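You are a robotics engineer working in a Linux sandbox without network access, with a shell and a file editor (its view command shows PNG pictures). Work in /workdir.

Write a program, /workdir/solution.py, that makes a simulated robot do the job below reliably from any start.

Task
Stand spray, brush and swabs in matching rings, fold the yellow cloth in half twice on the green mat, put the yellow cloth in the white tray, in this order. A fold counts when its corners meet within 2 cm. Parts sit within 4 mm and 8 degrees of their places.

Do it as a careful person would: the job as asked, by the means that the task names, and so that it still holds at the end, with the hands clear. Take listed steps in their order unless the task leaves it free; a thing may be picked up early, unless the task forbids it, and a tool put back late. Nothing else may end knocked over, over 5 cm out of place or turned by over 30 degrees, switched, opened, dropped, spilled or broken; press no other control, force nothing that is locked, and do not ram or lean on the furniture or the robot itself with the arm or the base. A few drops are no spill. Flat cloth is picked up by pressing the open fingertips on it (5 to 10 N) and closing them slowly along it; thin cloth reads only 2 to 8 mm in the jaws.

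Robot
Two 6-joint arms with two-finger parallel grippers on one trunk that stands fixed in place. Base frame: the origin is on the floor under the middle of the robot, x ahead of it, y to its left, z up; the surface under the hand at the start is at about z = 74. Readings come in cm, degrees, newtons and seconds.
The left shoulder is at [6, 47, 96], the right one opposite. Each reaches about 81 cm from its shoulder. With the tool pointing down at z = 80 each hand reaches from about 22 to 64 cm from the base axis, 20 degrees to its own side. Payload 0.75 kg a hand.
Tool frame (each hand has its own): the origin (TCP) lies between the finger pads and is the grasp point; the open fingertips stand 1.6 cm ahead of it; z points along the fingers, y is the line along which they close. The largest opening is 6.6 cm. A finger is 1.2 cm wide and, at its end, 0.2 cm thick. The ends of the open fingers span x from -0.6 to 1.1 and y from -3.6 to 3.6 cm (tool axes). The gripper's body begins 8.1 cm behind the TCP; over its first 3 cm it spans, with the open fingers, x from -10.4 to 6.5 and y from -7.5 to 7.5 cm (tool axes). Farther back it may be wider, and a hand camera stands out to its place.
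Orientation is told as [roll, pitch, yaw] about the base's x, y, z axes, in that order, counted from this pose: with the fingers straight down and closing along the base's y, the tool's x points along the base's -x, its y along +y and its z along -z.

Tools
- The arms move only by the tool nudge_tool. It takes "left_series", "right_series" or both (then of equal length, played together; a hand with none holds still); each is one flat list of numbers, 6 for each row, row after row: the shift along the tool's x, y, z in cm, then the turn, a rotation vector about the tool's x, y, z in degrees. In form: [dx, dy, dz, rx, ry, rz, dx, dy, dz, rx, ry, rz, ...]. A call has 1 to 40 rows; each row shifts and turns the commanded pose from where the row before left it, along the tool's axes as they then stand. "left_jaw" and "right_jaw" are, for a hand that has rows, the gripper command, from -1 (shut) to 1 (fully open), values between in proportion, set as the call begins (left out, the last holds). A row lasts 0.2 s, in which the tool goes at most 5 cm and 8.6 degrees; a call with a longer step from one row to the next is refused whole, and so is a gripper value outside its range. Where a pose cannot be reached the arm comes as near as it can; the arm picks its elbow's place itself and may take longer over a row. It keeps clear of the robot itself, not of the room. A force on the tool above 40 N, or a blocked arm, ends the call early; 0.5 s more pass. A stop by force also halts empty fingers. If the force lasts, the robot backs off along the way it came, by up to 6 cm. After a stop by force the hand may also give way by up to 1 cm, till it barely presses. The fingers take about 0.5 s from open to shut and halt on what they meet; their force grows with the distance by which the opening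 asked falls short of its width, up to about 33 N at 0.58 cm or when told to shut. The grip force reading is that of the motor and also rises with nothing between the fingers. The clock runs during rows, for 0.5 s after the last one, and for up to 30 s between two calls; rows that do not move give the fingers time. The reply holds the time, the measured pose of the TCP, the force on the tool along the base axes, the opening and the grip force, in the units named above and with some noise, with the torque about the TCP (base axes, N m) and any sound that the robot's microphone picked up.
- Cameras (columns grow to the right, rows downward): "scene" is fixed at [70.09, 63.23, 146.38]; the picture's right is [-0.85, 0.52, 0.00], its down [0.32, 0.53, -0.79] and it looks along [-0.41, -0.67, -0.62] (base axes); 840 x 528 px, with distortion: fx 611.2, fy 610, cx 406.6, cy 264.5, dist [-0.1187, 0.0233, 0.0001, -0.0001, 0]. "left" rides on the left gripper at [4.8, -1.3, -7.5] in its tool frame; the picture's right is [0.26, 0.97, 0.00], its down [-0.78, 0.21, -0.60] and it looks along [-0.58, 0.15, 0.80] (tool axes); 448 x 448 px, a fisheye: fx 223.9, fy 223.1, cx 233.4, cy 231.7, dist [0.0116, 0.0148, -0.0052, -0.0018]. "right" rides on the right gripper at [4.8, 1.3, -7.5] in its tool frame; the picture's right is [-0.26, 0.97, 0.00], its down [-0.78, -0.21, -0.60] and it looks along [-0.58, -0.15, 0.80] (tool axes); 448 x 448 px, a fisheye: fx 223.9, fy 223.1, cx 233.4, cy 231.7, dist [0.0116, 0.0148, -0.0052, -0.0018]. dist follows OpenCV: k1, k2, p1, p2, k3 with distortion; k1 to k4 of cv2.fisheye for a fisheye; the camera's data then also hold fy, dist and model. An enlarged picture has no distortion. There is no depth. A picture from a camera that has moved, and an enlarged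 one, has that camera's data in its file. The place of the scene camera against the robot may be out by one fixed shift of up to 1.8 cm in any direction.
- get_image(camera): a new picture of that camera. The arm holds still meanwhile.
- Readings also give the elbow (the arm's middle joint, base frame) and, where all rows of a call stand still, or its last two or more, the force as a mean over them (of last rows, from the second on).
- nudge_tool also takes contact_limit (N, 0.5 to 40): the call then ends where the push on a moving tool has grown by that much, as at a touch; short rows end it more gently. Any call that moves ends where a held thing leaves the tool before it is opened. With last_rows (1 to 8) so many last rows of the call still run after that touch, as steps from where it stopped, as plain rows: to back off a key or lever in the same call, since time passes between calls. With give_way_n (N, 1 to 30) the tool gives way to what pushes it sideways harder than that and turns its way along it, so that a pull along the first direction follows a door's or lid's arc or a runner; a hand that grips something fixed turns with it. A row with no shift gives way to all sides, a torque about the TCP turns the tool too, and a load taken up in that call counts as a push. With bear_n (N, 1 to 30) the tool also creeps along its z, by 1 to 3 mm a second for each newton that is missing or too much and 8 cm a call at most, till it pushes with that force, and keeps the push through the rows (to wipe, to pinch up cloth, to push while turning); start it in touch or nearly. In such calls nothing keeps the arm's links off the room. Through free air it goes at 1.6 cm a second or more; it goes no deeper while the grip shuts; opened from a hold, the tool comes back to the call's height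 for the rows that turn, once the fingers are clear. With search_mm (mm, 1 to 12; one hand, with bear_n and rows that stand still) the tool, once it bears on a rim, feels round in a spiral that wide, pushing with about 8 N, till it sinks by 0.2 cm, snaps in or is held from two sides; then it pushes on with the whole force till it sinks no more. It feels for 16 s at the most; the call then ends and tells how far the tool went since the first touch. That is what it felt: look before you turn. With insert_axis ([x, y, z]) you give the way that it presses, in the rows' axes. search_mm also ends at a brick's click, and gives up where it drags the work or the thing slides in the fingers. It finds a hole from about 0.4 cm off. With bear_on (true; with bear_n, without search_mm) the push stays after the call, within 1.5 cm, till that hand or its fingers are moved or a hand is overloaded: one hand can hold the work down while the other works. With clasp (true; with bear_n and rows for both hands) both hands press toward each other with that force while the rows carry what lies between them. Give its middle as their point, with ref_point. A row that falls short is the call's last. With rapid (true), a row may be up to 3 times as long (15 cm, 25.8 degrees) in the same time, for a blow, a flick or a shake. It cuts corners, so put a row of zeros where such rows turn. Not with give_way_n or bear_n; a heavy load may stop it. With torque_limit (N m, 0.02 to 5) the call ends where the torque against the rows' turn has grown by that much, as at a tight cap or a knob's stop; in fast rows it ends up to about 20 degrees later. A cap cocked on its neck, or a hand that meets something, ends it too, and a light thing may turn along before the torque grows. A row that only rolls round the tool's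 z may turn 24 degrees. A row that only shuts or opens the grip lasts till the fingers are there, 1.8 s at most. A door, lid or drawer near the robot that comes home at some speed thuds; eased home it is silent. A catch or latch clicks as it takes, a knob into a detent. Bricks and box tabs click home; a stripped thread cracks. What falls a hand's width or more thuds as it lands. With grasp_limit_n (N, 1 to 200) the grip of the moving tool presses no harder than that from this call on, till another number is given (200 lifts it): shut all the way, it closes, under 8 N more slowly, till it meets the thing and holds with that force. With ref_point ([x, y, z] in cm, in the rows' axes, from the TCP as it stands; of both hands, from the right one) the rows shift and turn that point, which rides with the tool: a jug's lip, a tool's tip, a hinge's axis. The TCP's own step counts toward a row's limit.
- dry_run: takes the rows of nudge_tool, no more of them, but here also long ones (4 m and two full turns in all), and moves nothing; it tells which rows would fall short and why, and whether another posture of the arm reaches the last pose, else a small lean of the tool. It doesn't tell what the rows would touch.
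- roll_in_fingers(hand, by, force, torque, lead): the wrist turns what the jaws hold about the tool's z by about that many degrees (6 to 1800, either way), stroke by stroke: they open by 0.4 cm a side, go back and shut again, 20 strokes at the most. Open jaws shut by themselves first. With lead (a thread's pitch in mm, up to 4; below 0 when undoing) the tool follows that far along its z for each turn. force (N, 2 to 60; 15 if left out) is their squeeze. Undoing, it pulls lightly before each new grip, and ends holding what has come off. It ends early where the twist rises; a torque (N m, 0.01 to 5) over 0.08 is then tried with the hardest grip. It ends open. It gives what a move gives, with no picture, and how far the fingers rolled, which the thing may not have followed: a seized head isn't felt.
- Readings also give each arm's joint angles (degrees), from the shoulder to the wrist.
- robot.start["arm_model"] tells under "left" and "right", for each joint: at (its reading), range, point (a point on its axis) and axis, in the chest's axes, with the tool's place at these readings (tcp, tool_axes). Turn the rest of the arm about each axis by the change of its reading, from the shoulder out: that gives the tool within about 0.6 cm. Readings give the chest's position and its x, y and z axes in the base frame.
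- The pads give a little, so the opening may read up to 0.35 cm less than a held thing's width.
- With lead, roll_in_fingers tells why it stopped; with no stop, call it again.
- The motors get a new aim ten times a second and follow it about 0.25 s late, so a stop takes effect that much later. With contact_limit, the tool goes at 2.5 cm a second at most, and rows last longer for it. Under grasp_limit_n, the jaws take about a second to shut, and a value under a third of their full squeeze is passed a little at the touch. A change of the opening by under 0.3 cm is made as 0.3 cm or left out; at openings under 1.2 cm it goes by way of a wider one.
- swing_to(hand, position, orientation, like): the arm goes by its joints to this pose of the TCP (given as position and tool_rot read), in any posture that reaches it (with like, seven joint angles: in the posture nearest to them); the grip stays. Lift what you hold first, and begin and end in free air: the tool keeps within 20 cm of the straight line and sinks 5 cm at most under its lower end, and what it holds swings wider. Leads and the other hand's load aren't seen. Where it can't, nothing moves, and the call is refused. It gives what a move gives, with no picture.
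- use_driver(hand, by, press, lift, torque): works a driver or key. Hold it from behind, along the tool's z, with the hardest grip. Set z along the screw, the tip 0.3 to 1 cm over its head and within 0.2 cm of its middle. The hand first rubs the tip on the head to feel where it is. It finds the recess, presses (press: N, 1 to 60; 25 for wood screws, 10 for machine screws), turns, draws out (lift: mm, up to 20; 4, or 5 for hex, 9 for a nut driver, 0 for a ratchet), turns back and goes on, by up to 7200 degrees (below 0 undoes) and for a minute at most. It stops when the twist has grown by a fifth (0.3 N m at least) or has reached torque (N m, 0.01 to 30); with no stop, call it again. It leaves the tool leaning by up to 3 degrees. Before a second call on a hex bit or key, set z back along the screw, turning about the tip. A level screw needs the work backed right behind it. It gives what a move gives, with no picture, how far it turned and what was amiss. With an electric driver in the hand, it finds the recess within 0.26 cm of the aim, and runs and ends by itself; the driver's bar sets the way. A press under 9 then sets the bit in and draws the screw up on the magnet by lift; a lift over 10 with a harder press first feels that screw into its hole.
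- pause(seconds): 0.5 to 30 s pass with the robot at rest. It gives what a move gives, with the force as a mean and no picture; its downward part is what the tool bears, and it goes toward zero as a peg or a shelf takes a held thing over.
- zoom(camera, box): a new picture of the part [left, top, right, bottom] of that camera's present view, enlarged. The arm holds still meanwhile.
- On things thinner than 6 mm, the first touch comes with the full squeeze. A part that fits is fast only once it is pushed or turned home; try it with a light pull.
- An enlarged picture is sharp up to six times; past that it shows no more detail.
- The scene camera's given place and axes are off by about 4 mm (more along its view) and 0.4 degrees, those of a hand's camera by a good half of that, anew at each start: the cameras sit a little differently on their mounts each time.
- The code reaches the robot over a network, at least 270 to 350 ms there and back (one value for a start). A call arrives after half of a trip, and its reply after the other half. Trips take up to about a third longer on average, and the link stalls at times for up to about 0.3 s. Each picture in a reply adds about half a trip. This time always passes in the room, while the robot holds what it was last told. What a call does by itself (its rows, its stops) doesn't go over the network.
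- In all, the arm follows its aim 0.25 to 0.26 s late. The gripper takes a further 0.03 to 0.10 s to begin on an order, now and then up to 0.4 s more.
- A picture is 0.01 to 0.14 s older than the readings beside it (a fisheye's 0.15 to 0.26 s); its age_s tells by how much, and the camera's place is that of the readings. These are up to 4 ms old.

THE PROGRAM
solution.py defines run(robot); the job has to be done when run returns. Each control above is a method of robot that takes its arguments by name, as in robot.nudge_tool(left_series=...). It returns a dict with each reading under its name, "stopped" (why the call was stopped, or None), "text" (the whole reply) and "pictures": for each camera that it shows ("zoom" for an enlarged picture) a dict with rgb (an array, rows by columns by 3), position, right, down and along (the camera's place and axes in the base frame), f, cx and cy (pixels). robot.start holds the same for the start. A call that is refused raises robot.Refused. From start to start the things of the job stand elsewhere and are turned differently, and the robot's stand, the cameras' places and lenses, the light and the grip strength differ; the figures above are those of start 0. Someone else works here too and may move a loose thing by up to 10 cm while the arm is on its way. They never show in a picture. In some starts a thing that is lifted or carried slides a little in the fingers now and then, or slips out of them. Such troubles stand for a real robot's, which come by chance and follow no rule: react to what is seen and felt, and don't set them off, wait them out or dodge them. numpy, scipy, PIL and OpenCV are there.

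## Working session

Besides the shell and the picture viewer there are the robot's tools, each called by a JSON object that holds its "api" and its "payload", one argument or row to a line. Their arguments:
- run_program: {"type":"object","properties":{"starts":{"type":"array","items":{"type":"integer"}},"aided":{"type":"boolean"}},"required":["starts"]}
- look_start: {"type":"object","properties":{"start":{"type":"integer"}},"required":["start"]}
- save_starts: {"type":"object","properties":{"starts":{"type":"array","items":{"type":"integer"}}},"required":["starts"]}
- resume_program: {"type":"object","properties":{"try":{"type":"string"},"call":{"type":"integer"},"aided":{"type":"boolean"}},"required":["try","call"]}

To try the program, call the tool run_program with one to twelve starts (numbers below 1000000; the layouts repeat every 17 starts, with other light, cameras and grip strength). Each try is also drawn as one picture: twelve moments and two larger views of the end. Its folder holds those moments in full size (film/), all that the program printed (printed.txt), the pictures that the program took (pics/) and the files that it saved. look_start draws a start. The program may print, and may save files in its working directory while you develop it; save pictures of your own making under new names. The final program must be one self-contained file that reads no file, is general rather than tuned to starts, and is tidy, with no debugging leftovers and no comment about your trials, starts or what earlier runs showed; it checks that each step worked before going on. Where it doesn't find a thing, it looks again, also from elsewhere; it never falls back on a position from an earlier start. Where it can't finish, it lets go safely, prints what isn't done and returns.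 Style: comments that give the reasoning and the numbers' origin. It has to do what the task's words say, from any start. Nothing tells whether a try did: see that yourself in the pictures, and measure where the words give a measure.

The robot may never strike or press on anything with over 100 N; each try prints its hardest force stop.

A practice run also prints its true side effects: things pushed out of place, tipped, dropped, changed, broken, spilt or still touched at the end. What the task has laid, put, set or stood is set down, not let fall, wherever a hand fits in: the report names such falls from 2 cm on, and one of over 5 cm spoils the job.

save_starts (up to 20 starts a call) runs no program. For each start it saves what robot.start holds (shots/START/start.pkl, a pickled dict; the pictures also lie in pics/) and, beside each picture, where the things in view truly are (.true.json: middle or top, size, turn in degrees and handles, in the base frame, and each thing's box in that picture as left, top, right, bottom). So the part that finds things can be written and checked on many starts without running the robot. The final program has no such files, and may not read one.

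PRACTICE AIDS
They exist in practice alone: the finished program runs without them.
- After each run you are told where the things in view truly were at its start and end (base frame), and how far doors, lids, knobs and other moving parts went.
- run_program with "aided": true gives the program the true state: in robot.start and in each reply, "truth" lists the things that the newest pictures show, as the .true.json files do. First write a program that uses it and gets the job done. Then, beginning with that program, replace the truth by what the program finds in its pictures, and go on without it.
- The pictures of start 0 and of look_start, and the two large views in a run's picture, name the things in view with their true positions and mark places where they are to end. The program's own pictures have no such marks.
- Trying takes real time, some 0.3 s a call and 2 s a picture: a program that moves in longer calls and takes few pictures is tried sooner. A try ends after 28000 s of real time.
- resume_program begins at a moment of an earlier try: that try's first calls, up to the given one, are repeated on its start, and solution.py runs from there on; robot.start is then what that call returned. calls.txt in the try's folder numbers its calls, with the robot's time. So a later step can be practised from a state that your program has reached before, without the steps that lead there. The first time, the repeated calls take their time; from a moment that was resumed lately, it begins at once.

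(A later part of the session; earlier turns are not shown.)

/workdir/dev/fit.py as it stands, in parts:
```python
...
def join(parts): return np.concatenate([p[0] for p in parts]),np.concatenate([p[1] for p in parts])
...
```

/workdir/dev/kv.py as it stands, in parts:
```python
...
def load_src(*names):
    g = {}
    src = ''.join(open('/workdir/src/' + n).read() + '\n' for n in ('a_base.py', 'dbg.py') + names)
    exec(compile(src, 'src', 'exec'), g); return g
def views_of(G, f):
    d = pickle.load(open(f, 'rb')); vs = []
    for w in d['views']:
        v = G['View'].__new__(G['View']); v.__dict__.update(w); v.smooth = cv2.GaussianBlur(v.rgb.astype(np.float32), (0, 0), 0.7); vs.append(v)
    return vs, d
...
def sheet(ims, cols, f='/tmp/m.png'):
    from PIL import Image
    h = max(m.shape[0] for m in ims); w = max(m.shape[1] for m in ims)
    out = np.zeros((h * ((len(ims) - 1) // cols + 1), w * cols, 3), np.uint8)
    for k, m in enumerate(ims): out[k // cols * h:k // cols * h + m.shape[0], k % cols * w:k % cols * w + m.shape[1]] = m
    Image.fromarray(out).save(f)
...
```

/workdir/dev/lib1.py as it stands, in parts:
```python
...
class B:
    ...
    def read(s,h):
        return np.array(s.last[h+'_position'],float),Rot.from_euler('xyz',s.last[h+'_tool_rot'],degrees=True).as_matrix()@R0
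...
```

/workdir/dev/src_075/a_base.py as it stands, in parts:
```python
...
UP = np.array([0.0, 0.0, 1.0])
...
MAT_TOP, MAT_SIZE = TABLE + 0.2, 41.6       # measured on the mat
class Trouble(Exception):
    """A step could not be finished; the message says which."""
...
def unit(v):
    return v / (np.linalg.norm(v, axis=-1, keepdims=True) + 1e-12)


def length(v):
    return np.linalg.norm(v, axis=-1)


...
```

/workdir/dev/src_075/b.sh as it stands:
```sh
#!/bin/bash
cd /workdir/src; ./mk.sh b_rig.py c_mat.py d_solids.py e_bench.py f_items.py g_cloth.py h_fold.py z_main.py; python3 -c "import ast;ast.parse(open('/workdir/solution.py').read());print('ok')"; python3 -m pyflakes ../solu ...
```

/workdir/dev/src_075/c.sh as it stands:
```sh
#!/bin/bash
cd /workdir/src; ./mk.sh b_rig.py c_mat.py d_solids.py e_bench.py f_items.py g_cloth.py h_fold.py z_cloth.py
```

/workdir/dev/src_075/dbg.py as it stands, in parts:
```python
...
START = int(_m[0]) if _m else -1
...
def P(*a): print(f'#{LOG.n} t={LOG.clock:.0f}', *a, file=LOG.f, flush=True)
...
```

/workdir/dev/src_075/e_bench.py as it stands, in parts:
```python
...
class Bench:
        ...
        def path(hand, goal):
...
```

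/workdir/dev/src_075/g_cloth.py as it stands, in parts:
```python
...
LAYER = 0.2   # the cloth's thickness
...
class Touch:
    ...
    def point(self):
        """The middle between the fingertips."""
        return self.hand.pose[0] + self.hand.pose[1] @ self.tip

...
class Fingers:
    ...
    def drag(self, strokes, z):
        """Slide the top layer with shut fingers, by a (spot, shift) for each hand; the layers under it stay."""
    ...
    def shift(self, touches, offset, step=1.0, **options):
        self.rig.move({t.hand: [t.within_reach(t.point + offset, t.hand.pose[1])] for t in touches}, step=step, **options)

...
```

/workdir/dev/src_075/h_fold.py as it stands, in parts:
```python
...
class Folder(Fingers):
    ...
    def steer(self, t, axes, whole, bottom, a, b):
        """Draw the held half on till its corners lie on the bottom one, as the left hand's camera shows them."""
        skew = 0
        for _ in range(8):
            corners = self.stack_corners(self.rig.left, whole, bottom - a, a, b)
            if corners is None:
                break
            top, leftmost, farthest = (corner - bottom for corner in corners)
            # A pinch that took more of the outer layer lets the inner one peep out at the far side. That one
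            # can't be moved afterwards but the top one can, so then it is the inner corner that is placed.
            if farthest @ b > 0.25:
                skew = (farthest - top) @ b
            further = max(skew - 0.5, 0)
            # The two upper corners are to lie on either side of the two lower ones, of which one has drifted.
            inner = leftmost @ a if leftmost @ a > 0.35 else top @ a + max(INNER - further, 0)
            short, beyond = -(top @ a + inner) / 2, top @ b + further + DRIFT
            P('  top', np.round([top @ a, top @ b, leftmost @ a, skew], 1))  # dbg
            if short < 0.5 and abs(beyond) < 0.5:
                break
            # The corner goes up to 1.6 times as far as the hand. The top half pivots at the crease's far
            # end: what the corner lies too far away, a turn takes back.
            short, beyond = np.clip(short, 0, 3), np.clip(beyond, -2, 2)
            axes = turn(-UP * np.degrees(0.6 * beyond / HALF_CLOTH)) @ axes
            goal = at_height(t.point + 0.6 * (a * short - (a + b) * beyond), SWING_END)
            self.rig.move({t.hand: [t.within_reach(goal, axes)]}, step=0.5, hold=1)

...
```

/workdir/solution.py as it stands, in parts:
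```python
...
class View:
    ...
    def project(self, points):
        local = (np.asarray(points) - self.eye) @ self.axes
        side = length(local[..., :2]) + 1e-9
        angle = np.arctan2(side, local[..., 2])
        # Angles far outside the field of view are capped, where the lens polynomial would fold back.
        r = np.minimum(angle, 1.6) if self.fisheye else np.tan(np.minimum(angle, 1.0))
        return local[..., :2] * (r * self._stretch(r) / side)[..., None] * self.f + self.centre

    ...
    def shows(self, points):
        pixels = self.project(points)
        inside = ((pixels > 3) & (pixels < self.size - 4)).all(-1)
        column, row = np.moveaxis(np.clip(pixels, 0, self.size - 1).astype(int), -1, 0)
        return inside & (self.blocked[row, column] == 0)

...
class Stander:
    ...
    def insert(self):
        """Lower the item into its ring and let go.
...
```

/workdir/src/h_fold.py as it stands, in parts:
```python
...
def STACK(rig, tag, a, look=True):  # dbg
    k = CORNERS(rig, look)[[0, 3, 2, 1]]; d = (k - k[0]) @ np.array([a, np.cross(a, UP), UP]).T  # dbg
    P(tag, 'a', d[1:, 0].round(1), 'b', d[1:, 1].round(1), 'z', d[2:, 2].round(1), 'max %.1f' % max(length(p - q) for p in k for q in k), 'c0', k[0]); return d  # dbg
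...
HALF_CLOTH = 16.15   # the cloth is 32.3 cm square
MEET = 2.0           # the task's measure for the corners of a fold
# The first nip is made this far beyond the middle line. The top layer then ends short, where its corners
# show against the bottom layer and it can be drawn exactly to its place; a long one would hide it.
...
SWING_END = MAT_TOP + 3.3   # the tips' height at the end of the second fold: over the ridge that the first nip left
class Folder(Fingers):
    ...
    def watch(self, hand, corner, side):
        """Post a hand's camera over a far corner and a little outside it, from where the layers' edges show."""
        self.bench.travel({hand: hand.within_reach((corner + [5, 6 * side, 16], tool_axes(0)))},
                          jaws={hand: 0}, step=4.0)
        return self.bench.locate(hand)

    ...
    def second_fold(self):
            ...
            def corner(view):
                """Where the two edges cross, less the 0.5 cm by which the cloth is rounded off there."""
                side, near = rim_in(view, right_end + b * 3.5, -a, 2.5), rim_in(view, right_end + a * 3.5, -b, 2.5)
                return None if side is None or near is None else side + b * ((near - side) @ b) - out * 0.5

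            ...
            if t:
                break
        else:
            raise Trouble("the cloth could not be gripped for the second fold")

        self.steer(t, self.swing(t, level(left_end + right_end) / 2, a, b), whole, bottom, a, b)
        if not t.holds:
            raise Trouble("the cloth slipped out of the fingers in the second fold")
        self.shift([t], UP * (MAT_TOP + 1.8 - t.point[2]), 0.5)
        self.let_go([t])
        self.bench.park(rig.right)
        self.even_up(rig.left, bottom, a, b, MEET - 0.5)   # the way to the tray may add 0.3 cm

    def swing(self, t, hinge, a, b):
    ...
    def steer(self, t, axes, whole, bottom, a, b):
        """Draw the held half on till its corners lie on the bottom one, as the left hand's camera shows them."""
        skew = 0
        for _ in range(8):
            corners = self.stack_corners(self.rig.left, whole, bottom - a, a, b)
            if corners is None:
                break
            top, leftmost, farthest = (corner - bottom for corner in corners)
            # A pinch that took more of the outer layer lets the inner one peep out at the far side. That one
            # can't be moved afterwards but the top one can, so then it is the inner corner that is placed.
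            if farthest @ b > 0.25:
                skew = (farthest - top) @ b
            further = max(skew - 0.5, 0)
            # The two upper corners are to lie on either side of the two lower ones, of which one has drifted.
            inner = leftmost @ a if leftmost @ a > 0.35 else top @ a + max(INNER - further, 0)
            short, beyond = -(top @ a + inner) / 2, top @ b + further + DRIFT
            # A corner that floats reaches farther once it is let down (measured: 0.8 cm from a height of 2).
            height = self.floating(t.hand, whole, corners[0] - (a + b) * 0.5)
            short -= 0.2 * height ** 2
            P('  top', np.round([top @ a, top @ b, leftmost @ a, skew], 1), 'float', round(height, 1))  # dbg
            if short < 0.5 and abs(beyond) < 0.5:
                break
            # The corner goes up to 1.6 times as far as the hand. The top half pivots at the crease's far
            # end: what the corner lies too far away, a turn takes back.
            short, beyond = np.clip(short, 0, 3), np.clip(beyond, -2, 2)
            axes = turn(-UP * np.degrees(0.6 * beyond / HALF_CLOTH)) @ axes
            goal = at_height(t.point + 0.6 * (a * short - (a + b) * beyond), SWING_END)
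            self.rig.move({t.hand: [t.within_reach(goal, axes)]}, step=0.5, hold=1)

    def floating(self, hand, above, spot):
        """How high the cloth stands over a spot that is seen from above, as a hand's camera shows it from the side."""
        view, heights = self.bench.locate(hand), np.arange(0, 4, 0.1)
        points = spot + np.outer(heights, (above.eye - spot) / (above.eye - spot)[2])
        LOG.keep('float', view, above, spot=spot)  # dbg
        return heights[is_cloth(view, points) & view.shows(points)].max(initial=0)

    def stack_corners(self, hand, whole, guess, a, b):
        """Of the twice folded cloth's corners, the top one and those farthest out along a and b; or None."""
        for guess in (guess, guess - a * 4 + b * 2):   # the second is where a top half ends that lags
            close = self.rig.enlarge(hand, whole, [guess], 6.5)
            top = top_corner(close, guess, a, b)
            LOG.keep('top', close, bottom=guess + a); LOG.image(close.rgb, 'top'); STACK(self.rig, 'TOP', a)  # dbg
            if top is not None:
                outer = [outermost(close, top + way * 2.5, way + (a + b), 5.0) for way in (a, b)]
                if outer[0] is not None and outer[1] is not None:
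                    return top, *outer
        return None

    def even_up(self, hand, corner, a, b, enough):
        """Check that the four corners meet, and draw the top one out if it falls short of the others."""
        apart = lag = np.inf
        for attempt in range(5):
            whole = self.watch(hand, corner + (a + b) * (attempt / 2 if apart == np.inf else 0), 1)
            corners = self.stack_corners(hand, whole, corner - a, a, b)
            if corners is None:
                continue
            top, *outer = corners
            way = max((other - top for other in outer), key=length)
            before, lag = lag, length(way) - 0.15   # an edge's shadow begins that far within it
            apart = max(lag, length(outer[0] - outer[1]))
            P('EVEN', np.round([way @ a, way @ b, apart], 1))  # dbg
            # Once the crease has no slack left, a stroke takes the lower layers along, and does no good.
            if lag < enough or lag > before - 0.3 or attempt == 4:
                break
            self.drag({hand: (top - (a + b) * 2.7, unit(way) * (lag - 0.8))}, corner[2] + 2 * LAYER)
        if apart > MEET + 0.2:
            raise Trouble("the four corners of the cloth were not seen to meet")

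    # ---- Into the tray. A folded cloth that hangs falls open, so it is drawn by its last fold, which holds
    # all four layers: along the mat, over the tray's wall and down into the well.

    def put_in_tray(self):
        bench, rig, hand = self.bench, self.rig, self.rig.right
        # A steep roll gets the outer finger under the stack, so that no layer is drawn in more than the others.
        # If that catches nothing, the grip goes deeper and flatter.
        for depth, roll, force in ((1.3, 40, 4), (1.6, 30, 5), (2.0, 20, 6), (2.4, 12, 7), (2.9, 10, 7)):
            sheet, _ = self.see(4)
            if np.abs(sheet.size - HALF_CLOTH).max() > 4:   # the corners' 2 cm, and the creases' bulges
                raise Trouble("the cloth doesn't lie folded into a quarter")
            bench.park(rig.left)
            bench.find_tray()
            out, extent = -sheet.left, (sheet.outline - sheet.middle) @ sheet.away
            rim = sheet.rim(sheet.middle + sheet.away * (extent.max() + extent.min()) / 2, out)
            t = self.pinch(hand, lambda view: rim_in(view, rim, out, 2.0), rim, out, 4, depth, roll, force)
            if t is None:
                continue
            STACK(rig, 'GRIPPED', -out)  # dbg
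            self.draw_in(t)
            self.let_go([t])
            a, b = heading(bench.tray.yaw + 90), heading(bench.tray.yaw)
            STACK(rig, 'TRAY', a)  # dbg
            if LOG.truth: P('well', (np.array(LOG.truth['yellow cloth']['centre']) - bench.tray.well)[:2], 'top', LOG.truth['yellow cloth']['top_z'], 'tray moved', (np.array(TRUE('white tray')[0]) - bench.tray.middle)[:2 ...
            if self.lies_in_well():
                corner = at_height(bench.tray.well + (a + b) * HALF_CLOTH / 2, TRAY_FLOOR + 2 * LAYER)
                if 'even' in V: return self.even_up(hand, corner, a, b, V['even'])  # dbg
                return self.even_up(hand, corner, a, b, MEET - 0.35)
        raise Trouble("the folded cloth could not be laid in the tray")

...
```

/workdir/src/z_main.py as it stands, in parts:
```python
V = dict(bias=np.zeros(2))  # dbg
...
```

```bash
cd /workdir; for s in 100054 100055; do echo == $s; grep -E "held|RAISED|ENTER|NIP|lips|STANDS|DRAG1|PINCHED|SHEAR|TOP|  top|EVEN|GRIPPED|TRAY|stroke|dragged|Trouble" runs/076_start$s/out.txt | cut -c1-170; done
```

```text
== 100054
#19 t=28 held spray 0.95 change [ 0.09 -0.02 -0.18] [ 0.01 -0.06 -0.  ] ([51.7, -18.9, 90.8], 0)
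#25 t=37 ENTER spray [0. 0.] [ 0.09 -0.07  2.23] [0.0, 1.9, 1.1]
#47 t=79 held brush 1.0 change [ 0.19 -0.   -0.31] [ 0.02 -0.16 -0.01] ([51.8, -25.5, 86.6], 1)
#53 t=88 ENTER brush [0. 0.] [0.01 0.05 2.26] [1.9, 0.8, 1.4]
#75 t=128 held swabs 0.95 change [ 0.05  0.   -0.17] [ 0.06 -0.38 -0.03] ([51.7, -31.5, 86.2], 1)
#81 t=136 ENTER swabs [0. 0.] [ 0.   -0.04  2.3 ] [0.9, 0.7, 1.9]
#103 t=182 NIP left 4.4 -0.01 0.27
#103 t=182 NIP right 4.4 0.22 0.27
#119 t=212   lips left [-0.9 -2.7] [ 0.5  2.5  1.3 -3.3]
#123 t=216   lips right [-0.8 -2.8] [ 0.   2.7  2.1 -3. ]
#123 t=216 DRAG1 l[0.9 2.8] r[0.9 2.3]
#123 t=216   stroke left 0 0 27.5
#123 t=216   stroke right 0 0 7.3
#129 t=230   dragged [-0.6 -0.2] [-0.4  0.1]
#130 t=231   dragged [-0. -0.] [-0.   0.2]
#139 t=240   lips left [-0.2 -0.2] [-0.1  0.1 -0.5 -0.4]
#143 t=244   lips right [-0.  -0.2] [-0.   0.1 -0.8 -0.8]
#157 t=267 PINCHED -26 0.21 d 1.9
#158 t=267 SHEAR (1.8, 2, 32, 4) [-0.  -0.1] [0. 0.] [-0.  -0.2]
#162 t=280 TOP a [-0.2 -3.  -3.7] b [-0.3  3.1  3. ] z [1.9 1.5] max 5.0 c0 [44.4 22.6 74.3]
#163 t=280   top [-4.1  3.   0.1  0.3] float 0.0
#166 t=284 TOP a [-0.1 -1.2 -2. ] b [-0.4  2.   1.9] z [1.5 1.3] max 3.2 c0 [44.4 22.6 74.3]
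#167 t=284   top [-2.3  2.   0.1  0.1] float 0.0
#170 t=287 TOP a [-0.   0.1 -0.7] b [-0.6  0.5  0.5] z [1.3 1.1] max 1.6 c0 [44.4 22.6 74.3]
#171 t=287   top [-1.   0.5 -0.1 -0. ] float 0.0
#174 t=291 TOP a [-0.   0.4 -0.4] b [-0.6 -0.2 -0.2] z [1.2 1. ] max 1.3 c0 [44.4 22.6 74.3]
#175 t=291   top [-0.6 -0.1  0.2 -0. ] float 0.0
#186 t=308 TOP a [-0.   0.6 -0.3] b [-0.6 -0.2 -0.1] z [0.3 0.5] max 0.9 c0 [44.4 22.6 74.3]
#186 t=308 EVEN [ 1.  -0.2  0.9]
#205 t=343 PINCHED 0 0.3 d 1.4
#206 t=343 GRIPPED a [-0.1  0.5 -0.6] b [-0.7 -0.2 -0.2] z [0.3 0.5] max 1.1 c0 [44.5 22.5 74.3]
#214 t=365 TRAY a [-0.1  1.   0. ] b [-0.6 -0.1  0. ] z [0.3 0.4] max 1.2 c0 [ 46.8 -17.4  74.5]
#221 t=372 TOP a [-0.1  1.   0. ] b [-0.6 -0.1  0. ] z [0.3 0.4] max 1.2 c0 [ 46.8 -17.4  74.5]
#221 t=372 EVEN [ 1.  -0.2  0.9]
== 100055
#20 t=29 RAISED
#21 t=29 held spray 0.94 change [ 2.45 -0.05  2.98] [-0.11  0.47  0.08] ([51.8, -19.3, 87.7], 1)
#27 t=37 ENTER spray [0. 0.] [ 0.05 -0.07  2.19] [-0.7, -0.7, 2.0]
#49 t=79 held brush 0.98 change [ 0.03  0.17 -0.27] [-0.05  0.01  0.04] ([51.6, -25.4, 86.5], 0)
#55 t=87 ENTER brush [0. 0.] [0.05 0.01 2.47] [2.0, 0.8, 2.3]
#77 t=129 held swabs 0.94 change [ 0.1   0.07 -0.31] [-0.02 -0.05  0.01] ([51.9, -31.6, 86.8], 0)
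#83 t=137 ENTER swabs [0. 0.] [-0.   -0.05  2.18] [2.2, 0.2, 2.3]
#104 t=181 NIP left 4.4 0.12 0.22
#104 t=181 NIP right 4.4 0.13 0.26
#120 t=211   lips left [-0.6 -2.7] [ 0.1  2.6  0.2 -4.5]
#124 t=215   lips right [-0.5 -2.4] [ 0.1  2.5  2.3 -2.3]
#124 t=215 DRAG1 l[0.3 2.7] r[0.3 2.1]
#124 t=215   stroke left 0 0 28.0
#124 t=215   stroke right 0 0 7.7
#130 t=229   dragged [-0.5 -0.1] [-0.5  0.2]
#131 t=230   dragged [0. 0.] [-0.   0.1]
#140 t=239   lips left [-0.5 -0.2] [ 0.4  0.1 -0.3 -0.6]
#144 t=242   lips right [-0.3 -0.4] [ 0.1  0.2 -0.4 -0.5]
#158 t=265 PINCHED -26 0.26 d 2.0
#159 t=265 SHEAR (1.8, 2, 32, 4) [-0.  -0.1] [-0.1  0. ] [-0.3 -0.4]
#163 t=277 TOP a [-0.4 -2.  -3.3] b [-0.4  2.8  3. ] z [1.4 0.7] max 4.5 c0 [44.  22.8 74.3]
#164 t=277   top [-3.7  3.1 -0.  -0.1] float 0.0
#167 t=281 TOP a [-0.4 -0.2 -1.6] b [-0.5  1.5  1.8] z [1.3 0.7] max 2.6 c0 [44.  22.8 74.3]
#168 t=281   top [-1.8  2.  -0.5 -0.4] float 0.0
#171 t=284 TOP a [-0.3  0.9 -0.5] b [-0.7 -0.2  0.2] z [1.  0.6] max 1.5 c0 [44.  22.8 74.3]
#172 t=284   top [-0.7  0.4  0.7 -0.4] float 0.0
#175 t=287 TOP a [-0.3  1.2 -0.2] b [-0.7 -0.9 -0.4] z [1.1 0.7] max 1.9 c0 [44.  22.8 74.3]
#176 t=287   top [-0.5 -0.3  0.9 -0.4] float 0.0
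#187 t=305 TOP a [-0.3  1.3 -0.2] b [-0.7 -0.9 -0.3] z [0.2 0.4] max 1.6 c0 [44.  22.8 74.3]
#187 t=305 EVEN [ 1.5 -0.8  1.5]
#187 t=305   stroke left 0 0 28.6
#192 t=316   dragged [ 0.2 -0.6]
#193 t=317   dragged [-0.1  0. ]
#198 t=322 TOP a [-0.2  1.8  0.6] b [-0.7 -1.2 -0.8] z [0.2 0.4] max 2.2 c0 [44.  22.8 74.3]
#198 t=322 EVEN [ 1.3 -0.5  2.3]
#198 t=322 Trouble the four corners of the cloth were not seen to meet
```

```bash
cd /workdir; cat > dev/s8.py <<'EOF'
import glob,re,sys,numpy as np
for r in sys.argv[1:]:
  for d in sorted(glob.glob(f'runs/{r}_start*'),key=lambda d:int(d.split('start')[1])):
    try: L=open(d+'/out.txt').read().split('\n')
    except: continue
    prev=None; where='mat'
    for i,l in enumerate(L):
        if 'GRIPPED' in l: prev=None; where='tray'
        if ' EVEN ' in l:
            m=re.search(r'TOP a \[([^\]]*)\] b \[([^\]]*)\].*max (\S+)',L[i-1])
            if not m: continue
            cur=(' '.join('%4.1f,%4.1f'%x for x in zip(map(float,m[1].split()),map(float,m[2].split()))),m[3],l.split('EVEN')[1])
            if prev and float(cur[1])>0: print(d[5:8],d[-3:],where,prev[0],'|',prev[1],prev[2],'->',cur[0],'|',cur[1],cur[2])
            prev=cur
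EOF
python3 dev/s8.py 05? 06? 07? | tail -50
```

```text
057 311 mat  0.0,-0.4  1.0,-0.6 -1.1, 0.3 | 2.3  [ 2.2 -0.9] ->  0.1,-0.5  1.2,-0.7  0.0,-0.4 | 1.4  [ 1.4 -0.3]
057 329 mat  0.5, 0.0 -0.2, 1.8  0.4,-0.3 | 2.2  [-0.5  2. ] ->  0.4, 0.3 -0.5, 2.3 -0.1, 0.6 | 2.3  [-0.1  1.5]
057 401 mat  0.6,-0.0 -0.2, 2.4  0.7, 0.1 | 2.5  [-0.8  2.2] ->  0.3, 0.8 -0.9, 3.5  0.0, 1.3 | 3.6  [-1.   2.2]
057 491 mat  0.1, 0.5 -1.6, 1.9 -5.1, 2.7 | 5.8  [ 5.1 -2.3] ->  2.0,-0.9  2.3,-0.7 -0.6, 0.7 | 3.2  [ 3.1 -1.4]
057 491 mat  2.0,-0.9  2.3,-0.7 -0.6, 0.7 | 3.2  [ 3.1 -1.4] ->  2.3,-1.0  3.0,-1.2  1.3,-0.6 | 3.2  [ 1.7 -0.6]
057 491 tray  1.9,-0.8  2.8,-0.6 -0.5, 0.0 | 3.4  [ 3.1 -0.6] ->  2.3,-0.9  2.6,-0.7  1.2,-0.5 | 2.7  [ 1.4 -0. ]
064 017 mat -0.5,-0.3  0.8, 0.9 -0.4,-0.4 | 1.8  [1.3 1.4 1.8] -> -0.3,-0.1  1.1, 1.3  0.1, 0.4 | 2.0  [1.1 0.8 1.2]
064 026 tray -0.0,-0.6 -0.7, 0.2 -1.9, 0.4 | 2.2  [ 2.1 -0.4  2. ] -> -0.1,-0.6 -0.7, 0.4 -1.9, 0.6 | 2.2  [ 2.1 -0.6  2.1]
073 041 mat -0.1,-0.8  0.9,-0.6 -0.8,-0.1 | 1.8  [ 1.8 -0.6  1.7] ->  0.2,-1.0  1.4,-0.9 -0.1,-0.5 | 1.7  [ 1.5 -0.4  1.8]
074 049 mat  0.6,-0.1 -0.1, 0.7  0.4,-2.2 | 2.9  [-0.5  2.8  2.7] ->  0.4, 0.5 -0.6, 1.8 -0.3,-0.2 | 2.0  [-0.3  2.   1.9]
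074 049 mat  0.4, 0.5 -0.6, 1.8 -0.3,-0.2 | 2.0  [-0.3  2.   1.9] ->  0.3, 0.5 -0.9, 2.5 -0.7, 0.9 | 2.7  [-0.1  1.6  2.4]
073 049 tray -0.0,-0.5 -0.6, 0.2 -1.8, 0.7 | 2.2  [ 1.9 -0.7  1.9] -> -0.0,-0.5 -0.6, 0.2 -1.8, 0.7 | 2.2  [ 1.9 -0.7  1.9]
075 051 tray -0.3,-0.9  0.3,-0.1 -0.5, 0.4 | 1.3  [ 0.9 -0.6  1.1] -> -0.3,-0.9  0.3,-0.1 -0.4, 0.3 | 1.2  [ 0.8 -0.5  1. ]
076 055 mat -0.3,-0.7  1.3,-0.9 -0.2,-0.3 | 1.6  [ 1.5 -0.8  1.5] -> -0.2,-0.7  1.8,-1.2  0.6,-0.8 | 2.2  [ 1.3 -0.5  2.3]
075 057 tray  0.3,-0.9 -0.4,-0.5 -1.2,-0.4 | 1.6  [1.3 0.4 1.2] ->  0.3,-1.0 -0.3,-0.6 -1.0,-0.4 | 1.5  [1.2 0.3 1.1]
```

```bash
cd /workdir; cat dev/kv.py; ls runs/076_start100054/keep*float*
```

```text
import sys, pickle, glob, os, re
import numpy as np, cv2
def load_src(*names):
    g = {}
    src = ''.join(open('/workdir/src/' + n).read() + '\n' for n in ('a_base.py', 'dbg.py') + names)
    exec(compile(src, 'src', 'exec'), g); return g
def views_of(G, f):
    d = pickle.load(open(f, 'rb')); vs = []
    for w in d['views']:
        v = G['View'].__new__(G['View']); v.__dict__.update(w); v.smooth = cv2.GaussianBlur(v.rgb.astype(np.float32), (0, 0), 0.7); vs.append(v)
    return vs, d
def ortho(v, c, half, n, z):
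    s = np.linspace(half, -half, n); X, Y = np.meshgrid(s, s, indexing='ij')
    P = np.dstack([c[0] + X, c[1] + Y, np.full_like(X, z)])
    return v.sample(v.rgb, v.project(P)).clip(0, 255).astype(np.uint8)
def mark(m, c, half, p, col):
    n = m.shape[0]; cv2.circle(m, (int((half - (p[1] - c[1])) / 2 / half * n), int((half - (p[0] - c[0])) / 2 / half * n)), 2, col, -1)
def sheet(ims, cols, f='/tmp/m.png'):
    from PIL import Image
    h = max(m.shape[0] for m in ims); w = max(m.shape[1] for m in ims)
    out = np.zeros((h * ((len(ims) - 1) // cols + 1), w * cols, 3), np.uint8)
    for k, m in enumerate(ims): out[k // cols * h:k // cols * h + m.shape[0], k % cols * w:k % cols * w + m.shape[1]] = m
    Image.fromarray(out).save(f)
def runs(r): return sorted(glob.glob(f'/workdir/runs/{r}_start*'), key=lambda d: int(d.split('start')[-1]))
runs/076_start100054/keep_163_float.pkl
runs/076_start100054/keep_167_float.pkl
runs/076_start100054/keep_171_float.pkl
runs/076_start100054/keep_175_float.pkl
```

```bash
cd /workdir; cat src/x_undo.py; ls -d runs/0[4-7]*/ | sed 's/_start.*//' | uniq -c | tr '\n' ' '; grep -l "UNDO\|def unfold\|def undo" runs/*/solution.py | sed 's/_start.*//' | uniq; cat > /tmp/f.py <<'EOF'
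import sys; sys.path.insert(0,'/workdir/dev')
from kv import *
G=load_src('b_rig.py','c_mat.py','d_solids.py','e_bench.py','g_cloth.py')
ims=[]
for f in sorted(glob.glob('/workdir/runs/076_start10005[45]/keep*float*'))[::2]:
    (v,ab),d=views_of(G,f); spot=d['spot']; H=np.arange(0,4,.5)
    pts=spot+np.outer(H,(ab.eye-spot)/(ab.eye-spot)[2]); m=v.rgb.copy(); m[v.blocked>0]//=2
    for u in v.project(pts): cv2.circle(m,tuple(u.astype(int).tolist()),1,(255,0,0),-1)
    print(v.eye,spot,v.shows(pts),G['is_cloth'](v,pts)); ims.append(m)
sheet(ims,4)
EOF
python3 /tmp/f.py
```

```text
V = dict(bias=np.zeros(2), p2=((1.8, 2, 35, 4), (2.9, 2, 30, 5))[VAR % 2])
def run(robot):
    robot = LOG.wrap(robot)
    bench = Bench(robot); f = Folder(bench); rig = bench.rig
    try:
        bench.survey()
        bench.find_tray()
        def once():
            del f.square_up; return f.see(2)[0]
        f.square_up = once
        f.second_fold()
    except Trouble as trouble:
        P('Trouble', trouble)
    except Exception:
        import traceback; P('Error', traceback.format_exc()[-900:].replace('\n', ' '))
    LOG.save()
     12 runs/040      12 runs/041       9 runs/042      12 runs/043      12 runs/044       8 runs/045      12 runs/046      12 runs/047      12 runs/048       1 runs/049      12 runs/050      12 runs/051       1 runs/052       1 runs/053       1 runs/054      12 runs/055       1 runs/056      12 runs/057       1 runs/058       1 runs/059       1 runs/060       1 runs/061       1 runs/062       1 runs/063      12 runs/064       1 runs/065       1 runs/066       1 runs/067       2 runs/068       2 runs/069      12 runs/070       6 runs/071       2 runs/072      12 runs/073       3 runs/074       8 runs/075       2 runs/076 runs/059
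runs/060
runs/061
[25.94 13.5  82.6 ] [46.52 17.71 74.6 ] [False False False False False False False False] [False False False False False False  True  True]
[23.68 14.53 83.18] [44.05 20.88 74.6 ] [False False False False False False False False] [ True  True  True  True  True  True  True False]
[26.21 13.66 82.37] [46.65 18.45 74.6 ] [False False False False False False False False] [False False False False False False False  True]
[23.84 14.32 83.1 ] [43.96 21.46 74.6 ] [False False False False False False False False] [False False  True  True  True  True  True False]
```

View /tmp/m.png

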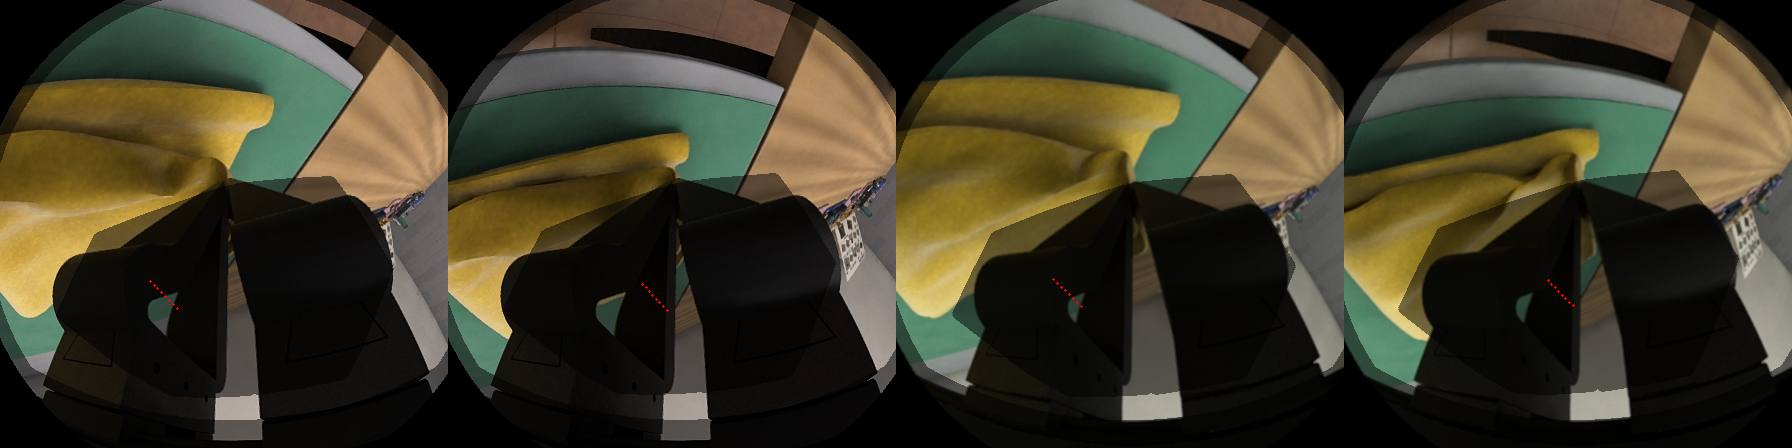

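```bash
cd /workdir; for r in 059 060 061; do grep -n -i -E "undo|unfold" runs/$r*/solution.py | head -4; grep -E "UNDO|TOP|Trouble|Error|SEE|PINCHED" runs/$r*/out.txt | cut -c1-150 | head -12; done; awk '/def unfold|def undo/,/^    def [a-z_]*\(self.*XXX/' runs/061*/solution.py | head -50
```

```text
1821:            if V.get('undo') and tries_left == 5: done = False  # dbg
1829:            STACK(rig, 'UNDONE', a)  # dbg
#12 t=112 SEE 2 [17.21 32.95] [38.16  5.55] 2.0
#30 t=142 PINCHED -24 0.27 d 3.2
#35 t=154 TOP a [ 0.2 -0.9 -1.9] b [-0.1  0.6  0.3] z [0.9 0.8] max 2.2 c0 [45.7 22.1 74.3]
#38 t=157 TOP a [ 0.2  0.1 -1. ] b [-0.1  0.  -0.1] z [0.8 0.7] max 1.3 c0 [45.7 22.1 74.3]
#46 t=169 TOP a [ 0.2  0.2 -0.9] b [-0.1  0.  -0.1] z [0.4 0.5] max 1.1 c0 [45.7 22.1 74.3]
1821:            if V.get('undo') and tries_left == 5: done = False  # dbg
1829:            STACK(rig, 'UNDONE', a)  # dbg
1973:V = dict(undo=True, bias=np.zeros(2), p2=((1.8, 2, 35, 4), (2.9, 2, 30, 5))[VAR % 2])
#12 t=113 SEE 2 [17.22 32.95] [38.12  5.65] 2.0
#30 t=141 PINCHED -24 0.34 d 3.2
#35 t=153 TOP a [ 0.2 -1.6 -2.4] b [0.  0.6 0.4] z [1.9 1.6] max 3.0 c0 [45.7 22.1 74.3]
#38 t=156 TOP a [ 0.2 -0.2 -1. ] b [0.  0.3 0.1] z [2.1 1.8] max 2.1 c0 [45.7 22.1 74.3]
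#41 t=159 TOP a [ 0.2  0.4 -0.3] b [ 0.   0.2 -0.1] z [2.4 2.1] max 2.4 c0 [45.7 22.1 74.3]
#47 t=176 UNDONE a [ -0.3 -31.8 -29.7] b [-0.  -2.5 -3.3] z [0. 0.] max 31.9 c0 [45.9 21.1 74.3]
#51 t=181 SEE 2 [17.26 32.81] [37.47  5.1 ] -2.6
#75 t=215 PINCHED -28 0.32 d 3.2
#80 t=227 TOP a [-0.3 -0.4 -2.5] b [-0.1  0.5 -0.5] z [0.6 0.5] max 2.6 c0 [45.9 21.1 74.3]
#83 t=230 TOP a [-0.3  0.5 -1.5] b [-0.1  0.7 -0.4] z [0.8 0.6] max 2.3 c0 [45.9 21.1 74.3]
#89 t=247 UNDONE a [ -0.3 -30.1 -27.2] b [-0.2 -2.4 -3.6] z [0. 0.] max 30.2 c0 [45.9 18.1 74.3]
#93 t=251 SEE 2 [17.43 31.67] [36.22  3.6 ] -6.3
1821:            if V.get('undo') and tries_left == 5: done = False  # dbg
1829:            STACK(rig, 'UNDONE', a)  # dbg
```

```bash
cd /workdir; for s in 100054 100051 100049; do echo == $s; grep -E "lips|STANDS|PINCHED|SHEAR|TOP|  top|EVEN|GRIPPED|TRAY|Trouble" runs/075_start$s/out.txt | cut -c1-130 | tail -n +3; done
```

```text
== 100054
#138 t=249   lips left [-0.5 -0.3] [ 0.4  0.1 -0.9 -0.8]
#142 t=253   lips right [ 0.1 -0.4] [ 0.1  0.5 -0.4 -1.1]
#156 t=275 PINCHED -32 0.18 d 1.8
#157 t=275 SHEAR (1.8, 2, 32, 4) [0. 0.] [0. 0.] [ 0.1 -0.4]
#161 t=288 TOP a [-0.5 -3.2 -4. ] b [-0.3  3.1  3.6] z [2.8 2. ] max 5.7 c0 [45.9 22.  74.3]
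#161 t=288   top [-4.6  3.7  0.1  0.1]
#164 t=291 TOP a [-0.5 -1.9 -2.6] b [-0.3  2.1  2.7] z [2.9 2.1] max 4.3 c0 [45.9 22.  74.3]
#164 t=291   top [-3.3  3.   0.1 -0.1]
#167 t=294 TOP a [-0.5  0.5 -0.3] b [-0.3  0.7  1.3] z [2.7 2. ] max 2.9 c0 [45.9 22.  74.3]
#167 t=294   top [-0.7  1.5  0.1 -0.1]
#170 t=298 TOP a [-0.4  0.2 -0.3] b [-0.4 -0.4  0.2] z [3.8 2.9] max 3.8 c0 [45.9 22.  74.3]
#170 t=298   top [-0.8  0.4  0.1 -0.1]
#173 t=301 TOP a [-0.4  0.4  0.1] b [-0.5 -1.3 -0.7] z [3.8 2.9] max 4.0 c0 [45.9 22.  74.3]
#173 t=301   top [-0.6 -0.6  0.1 -0.1]
#184 t=317 TOP a [-0.4  2.   0.9] b [-0.5 -1.2 -0.6] z [0.  0.2] max 2.6 c0 [45.9 22.  74.3]
#184 t=317 EVEN [ 1.2 -0.9  2.5]
#184 t=317 Trouble the four corners of the cloth were not seen to meet
== 100051
#138 t=248   lips left [-0.5 -0.4] [ 0.1  0.1 -0.7 -0.3]
#142 t=252   lips right [ 0.1 -0.3] [ 0.1  0.1 -0.6 -0.5]
#156 t=274 PINCHED -24 0.2 d 2.3
#157 t=274 SHEAR (1.8, 2, 32, 4) [-0.  -0.3] [-0.1 -0.2] [ 0.1 -0.3]
#161 t=287 TOP a [-0.5 -3.3 -3.9] b [-0.5  3.   3.2] z [2.1 1.7] max 5.3 c0 [44.1 22.2 74.3]
#161 t=287   top [-4.5  3.3  0.  -0.1]
#164 t=290 TOP a [-0.4 -1.6 -2.3] b [-0.5  1.9  2.1] z [2.  1.6] max 3.5 c0 [44.1 22.2 74.3]
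#164 t=290   top [-2.8  2.3  0.  -0.3]
#167 t=294 TOP a [-0.3  0.  -0.7] b [-0.7  0.4  0.7] z [2.  1.6] max 2.1 c0 [44.1 22.2 74.3]
#167 t=294   top [-1.1  0.8  0.  -0. ]
#170 t=297 TOP a [-0.2  0.4 -0.2] b [-0.8 -0.5 -0.1] z [2.  1.6] max 2.1 c0 [44.1 22.2 74.3]
#170 t=297   top [-0.6 -0.   0.  -0. ]
#181 t=313 TOP a [-0.3  0.8 -0.1] b [-0.7 -0.4  0. ] z [0.3 0.4] max 1.1 c0 [44.1 22.2 74.3]
#181 t=313 EVEN [ 0.9 -0.5  1. ]
#199 t=346 PINCHED 0 0.31 d 1.6
#200 t=346 GRIPPED a [-0.3  0.2 -0.8] b [-0.7 -0.2  0.3] z [0.3 0.4] max 1.1 c0 [44.1 22.2 74.3]
#208 t=368 TRAY a [-0.3  0.3 -0.5] b [-0.9 -0.1  0.4] z [0.3 0.4] max 1.3 c0 [ 46.5 -17.2  74.5]
#215 t=375 TOP a [-0.3  0.3 -0.5] b [-0.9 -0.1  0.4] z [0.3 0.4] max 1.3 c0 [ 46.5 -17.2  74.5]
#215 t=375 EVEN [ 0.9 -0.6  1.1]
#225 t=394 TOP a [-0.3  0.3 -0.4] b [-0.9 -0.1  0.3] z [0.3 0.4] max 1.2 c0 [ 46.6 -17.1  74.5]
#225 t=394 EVEN [ 0.8 -0.5  1. ]
== 100049
#139 t=253   lips left [-0.5 -0.2] [ 0.4  0.2 -0.2 -0.5]
#143 t=257   lips right [-0.3 -0.2] [ 0.1  0.1 -0.6 -0.4]
#159 t=280   lips left [ 0.2 -0.6] [ 0.  -0.1 -0.4  0.3]
#163 t=284   lips right [0.4 0.2] [ 0.1  0.2 -0.9 -1.3]
#177 t=307 PINCHED -20 0.22 d 2.1
#178 t=307 SHEAR (1.8, 2, 32, 4) [ 0.  -0.1] [-0.2  0.3] [0.4 0.2]
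#182 t=319 TOP a [ 0.1 -3.  -3.6] b [-0.8  3.5  2.7] z [2.8 2.4] max 5.9 c0 [44.3 18.5 74.3]
#182 t=319   top [-4.6  3.3 -0.   0.5]
#185 t=322 TOP a [ 0.1 -1.1 -1.8] b [-0.8  2.3  1.6] z [2.5 2.2] max 4.1 c0 [44.3 18.5 74.3]
#185 t=322   top [-2.6  1.7 -0.   0.8]
#188 t=326 TOP a [ 0.1  0.4 -0.4] b [-0.8  0.9  0.3] z [2.4 2. ] max 2.9 c0 [44.3 18.5 74.3]
#188 t=326   top [-1.   0.3 -0.2  0.7]
#191 t=328 TOP a [0.1 0.9 0.1] b [-0.8  0.2 -0.4] z [2.3 2. ] max 2.5 c0 [44.3 18.5 74.3]
#191 t=328   top [-0.5 -0.4  0.4  0.7]
#202 t=346 TOP a [0.1 1.4 0.4] b [-0.8  0.3 -0.2] z [0.3 0.5] max 1.7 c0 [44.3 18.5 74.3]
#202 t=346 EVEN [1.1 0.4 1. ]
#220 t=377 PINCHED 0 0.34 d 1.5
#221 t=377 GRIPPED a [0.1 1.4 0.4] b [-0.8  0.2 -0.2] z [0.3 0.4] max 1.7 c0 [44.3 18.5 74.3]
#229 t=399 TRAY a [-0.2  1.1  0.2] b [-0.8  0.3 -0. ] z [0.3 0.4] max 1.7 c0 [ 45.9 -21.3  74.5]
#236 t=406 TOP a [-0.2  1.1  0.2] b [-0.8  0.3 -0. ] z [0.3 0.4] max 1.7 c0 [ 45.9 -21.3  74.5]
#236 t=406 EVEN [0.7 0.2 0.6]
```

```bash
cd /workdir; cat > dev/s9.py <<'EOF'
import glob,re,sys,numpy as np
R=[]
for r in sys.argv[1:]:
  for d in sorted(glob.glob(f'runs/{r}_start*'),key=lambda d:int(d.split('start')[1])):
    T=open(d+'/out.txt').read(); arr=lambda s:np.array(s.split(),float)
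    e=re.search(r'TOP a \[([^\]]*)\] b \[([^\]]*)\] z \[([^\]]*)\] max (\S+).*\n.* EVEN',T)
    f=re.search(r'TRAY a \[([^\]]*)\] b \[([^\]]*)\] z \[([^\]]*)\] max (\S+)',T)
    tops=re.findall(r' top \[([^\]]*)\]',T)
    if not e: continue
    A,B=arr(e[1]),arr(e[2]); s=' '.join('%4.1f,%4.1f'%x for x in zip(A,B))+' | '+e[4]
    if f: s+='   tray '+' '.join('%4.1f,%4.1f'%x for x in zip(arr(f[1]),arr(f[2])))+' | '+f[4]
    print(d[5:8],d[-3:],len(tops),s); R.append(np.r_[A,B,(np.r_[arr(f[1]),arr(f[2])] if f else [np.nan]*6)])
np.set_printoptions(precision=2,suppress=True,linewidth=200); print(np.nanmean(R,0)); print(np.nanstd(R,0))
EOF
python3 dev/s9.py 073 074 075 076
```

```text
073 039 3  0.3,-1.0 -0.1, 0.4 -0.7, 0.3 | 1.7   tray  0.3,-1.1 -0.6, 0.0 -0.8, 0.0 | 1.6
073 040 3  0.5,-1.1  0.6, 0.8  0.6,-1.1 | 1.9   tray  0.1,-1.1  0.4, 0.9  0.5,-0.6 | 2.0
073 041 4 -0.1,-0.8  0.9,-0.6 -0.8,-0.1 | 1.8   tray -0.1,-1.0  1.4,-0.8  0.0,-0.2 | 1.6
073 042 3 -0.3,-0.1  0.5, 0.2 -0.7, 0.2 | 1.2   tray -0.1, 0.0  1.0, 0.5 -0.3, 0.5 | 1.3
073 043 3  0.1,-1.0  0.3, 0.1 -1.0, 0.3 | 1.7   tray -0.0,-1.0 -0.2, 0.0 -1.0, 0.3 | 1.7
073 044 4 -0.1,-0.5  0.3,-0.0 -0.7, 0.1 | 1.0   tray -0.1,-0.6 -0.2,-0.3 -1.0,-0.1 | 1.1
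073 045 3 -0.2,-0.6  0.4, 0.1 -0.8, 0.2 | 1.2   tray -0.1,-0.5  0.7, 0.3 -0.3, 0.5 | 1.1
073 046 3 -0.2,-0.4  0.1, 0.3 -0.6, 0.4 | 0.9   tray -0.0,-0.5 -0.5, 0.1 -1.3, 0.2 | 1.5
073 047 4 -0.2,-0.4  0.2, 0.1 -0.8, 0.1 | 1.0   tray -0.3,-0.7 -0.2,-0.1 -1.1, 0.1 | 1.2
073 048 3  0.0,-0.7 -0.0, 0.6 -0.8, 0.4 | 1.4   tray  0.0,-0.8 -0.5, 0.4 -1.2, 0.4 | 1.7
073 049 3 -0.1,-0.5 -0.2, 0.2 -1.1, 0.2 | 1.3   tray -0.0,-0.5 -0.6, 0.2 -1.8, 0.7 | 2.2
073 050 4 -0.0,-0.7  0.1,-0.2 -0.7, 0.0 | 1.2   tray  0.1,-0.8  0.0,-0.2 -1.6, 0.2 | 2.1
074 040 3  0.8,-0.6  1.1, 0.3  0.1, 0.3 | 1.2   tray  0.3,-0.7  0.3, 0.5 -0.3, 0.5 | 1.4
074 049 5  0.6,-0.1 -0.1, 0.7  0.4,-2.2 | 2.9
074 050 5  0.7,-0.7  0.0,-0.4  0.2,-0.8 | 1.1   tray  0.8,-0.7  0.2,-0.3  0.3,-0.7 | 1.2
075 049 4  0.1,-0.8  1.4, 0.3  0.4,-0.2 | 1.7   tray -0.2,-0.8  1.1, 0.3  0.2,-0.0 | 1.7
075 051 4 -0.3,-0.7  0.8,-0.4 -0.1, 0.0 | 1.1   tray -0.3,-0.9  0.3,-0.1 -0.5, 0.4 | 1.3
075 052 4 -0.0,-0.6  0.4,-0.3 -0.3, 0.0 | 0.8   tray  0.1,-0.6 -0.0,-0.3 -0.6, 0.1 | 1.0
075 053 4 -0.1,-0.5 -0.2,-0.1 -0.2,-0.5 | 0.7   tray  0.1,-0.6 -0.3,-0.4 -0.4,-0.5 | 0.8
075 054 5 -0.4,-0.5  2.0,-1.2  0.9,-0.6 | 2.6
075 055 3  0.1,-0.7  0.2,-0.1 -0.5,-0.1 | 0.9   tray  0.1,-0.8  0.0,-0.3 -0.8,-0.2 | 1.2
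075 056 4 -0.0,-1.0  0.8,-0.6 -0.0,-0.4 | 1.0   tray -0.1,-0.8  1.0,-0.5  0.1,-0.1 | 1.2
075 057 4  0.2,-0.7 -0.4,-0.3 -0.6,-0.2 | 1.0   tray  0.3,-0.9 -0.4,-0.5 -1.2,-0.4 | 1.6
076 054 4 -0.0,-0.6  0.6,-0.2 -0.3,-0.1 | 0.9   tray -0.1,-0.6  1.0,-0.1  0.0, 0.0 | 1.2
076 055 4 -0.3,-0.7  1.3,-0.9 -0.2,-0.3 | 1.6
[ 0.04  0.44 -0.33 -0.64 -0.05 -0.16  0.04  0.18 -0.6  -0.73 -0.03  0.05]
[0.31 0.56 0.52 0.24 0.47 0.56 0.23 0.6  0.62 0.24 0.39 0.37]
```

```bash
cd /workdir/src; cat z_cloth.py c.sh; cat > /tmp/e.py <<'EOF'
import sys,re
sys.path.insert(0,'../dev'); from ed import sub
s=open('h_fold.py').read()
i=s.index("    def floating("); j=s.index("    def stack_corners(")
s=s[:i]+s[j:]
i=s.index("            # A corner that floats"); j=s.index("            if short < 0.5 and abs(beyond)")
s=s[:i]+"            P('  top', np.round([top @ a, top @ b, leftmost @ a, skew], 1))  # dbg\n"+s[j:]
i=s.index("    def even_up("); j=s.index("    # ---- Into the tray")
s=s[:i]+'''    def gape(self, hand, corner, a, b):
        """The top one of the four corners, the direction to the one farthest out, and how far apart they lie."""
        for aside in (0, 0.5, 1.0, 1.5):
            corners = self.stack_corners(hand, self.watch(hand, corner + (a + b) * aside, 1), corner - a, a, b)
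            if corners is not None:
                top, *outer = corners
                way = max((other - top for other in outer), key=length)
                P('EVEN', np.round([way @ a, way @ b, max(length(way) - 0.15, length(outer[0] - outer[1]))], 1))  # dbg
                # An edge's shadow begins 0.15 cm within it.
                return top, unit(way), max(length(way) - 0.15, length(outer[0] - outer[1]))
        raise Trouble("the four corners of the cloth were not seen")

    def even_up(self, bottom, a, b):
        """Check that the four corners meet, and draw the top one out if it falls short of the bottom one."""
        for rounds_left in range(3, -1, -1):
            top, way, apart = self.gape(self.rig.left, bottom, a, b)
            # A stroke takes the inner layer along by half of its length, so it does no good beyond that corner.
            short = (bottom - top) @ way
            if apart < MEET - 0.5 or short < 0.6 or not rounds_left:   # the way to the tray may add 0.5 cm
                break
            self.drag({self.rig.left: (top - (a + b) * 2.7, way * short)}, bottom[2] + 2 * LAYER)
        if apart > MEET + UNSURE:
            raise Trouble("the corners of the second fold don't meet")

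'''+s[j:]
open('h_fold.py','w').write(s)
sub('h_fold.py', "        self.even_up(rig.left, bottom, a, b, MEET - 0.5)   # the way to the tray may add 0.3 cm\n", "        self.even_up(bottom, a, b)\n")
sub('h_fold.py', """                if 'even' in V: return self.even_up(hand, corner, a, b, V['even'])  # dbg
                return self.even_up(hand, corner, a, b, MEET - 0.35)
""", """                if self.gape(hand, corner, a, b)[2] > MEET + UNSURE:
                    raise Trouble("the corners of the cloth have come apart on the way to the tray")
                return
""")
sub('h_fold.py', "MEET = 2.0           # the task's measure for the corners of a fold\n", "MEET, UNSURE = 2.0, 0.2   # the task's measure for the corners of a fold, and how well the pictures tell it\n")
sub('h_fold.py', "(a + b) * beyond), SWING_END)", "(a + b) * beyond), MAT_TOP + V['steer'])")
sub('h_fold.py', "        self.shift([t], UP * (MAT_TOP + 1.8 - t.point[2]), 0.5)\n", "        self.shift([t], UP * (MAT_TOP + 1.8 - t.point[2]), 0.5)\n        STACK(rig, 'LOWERED', a)  # dbg\n")
sub('z_cloth.py', "V = dict(", "V = dict(steer=(3.3, 1.8)[START % 2], ")
sub('z_main.py', "V = dict(", "V = dict(steer=3.3, ")
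EOF
python3 /tmp/e.py; ./c.sh
```

```text
V = dict(bias=np.zeros(2))
def run(robot):
    robot = LOG.wrap(robot)
    bench = Bench(robot); f = Folder(bench); rig = bench.rig
    try:
        bench.survey()
        bench.find_tray()
        f.first_fold(); f.second_fold(); f.put_in_tray()
    except Trouble as trouble:
        P('Trouble', trouble)
    except Exception:
        import traceback; P('Error', traceback.format_exc()[-900:].replace('\n', ' '))
    LOG.save()
#!/bin/bash
cd /workdir/src; ./mk.sh b_rig.py c_mat.py d_solids.py e_bench.py f_items.py g_cloth.py h_fold.py z_cloth.py
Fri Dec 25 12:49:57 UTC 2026
```

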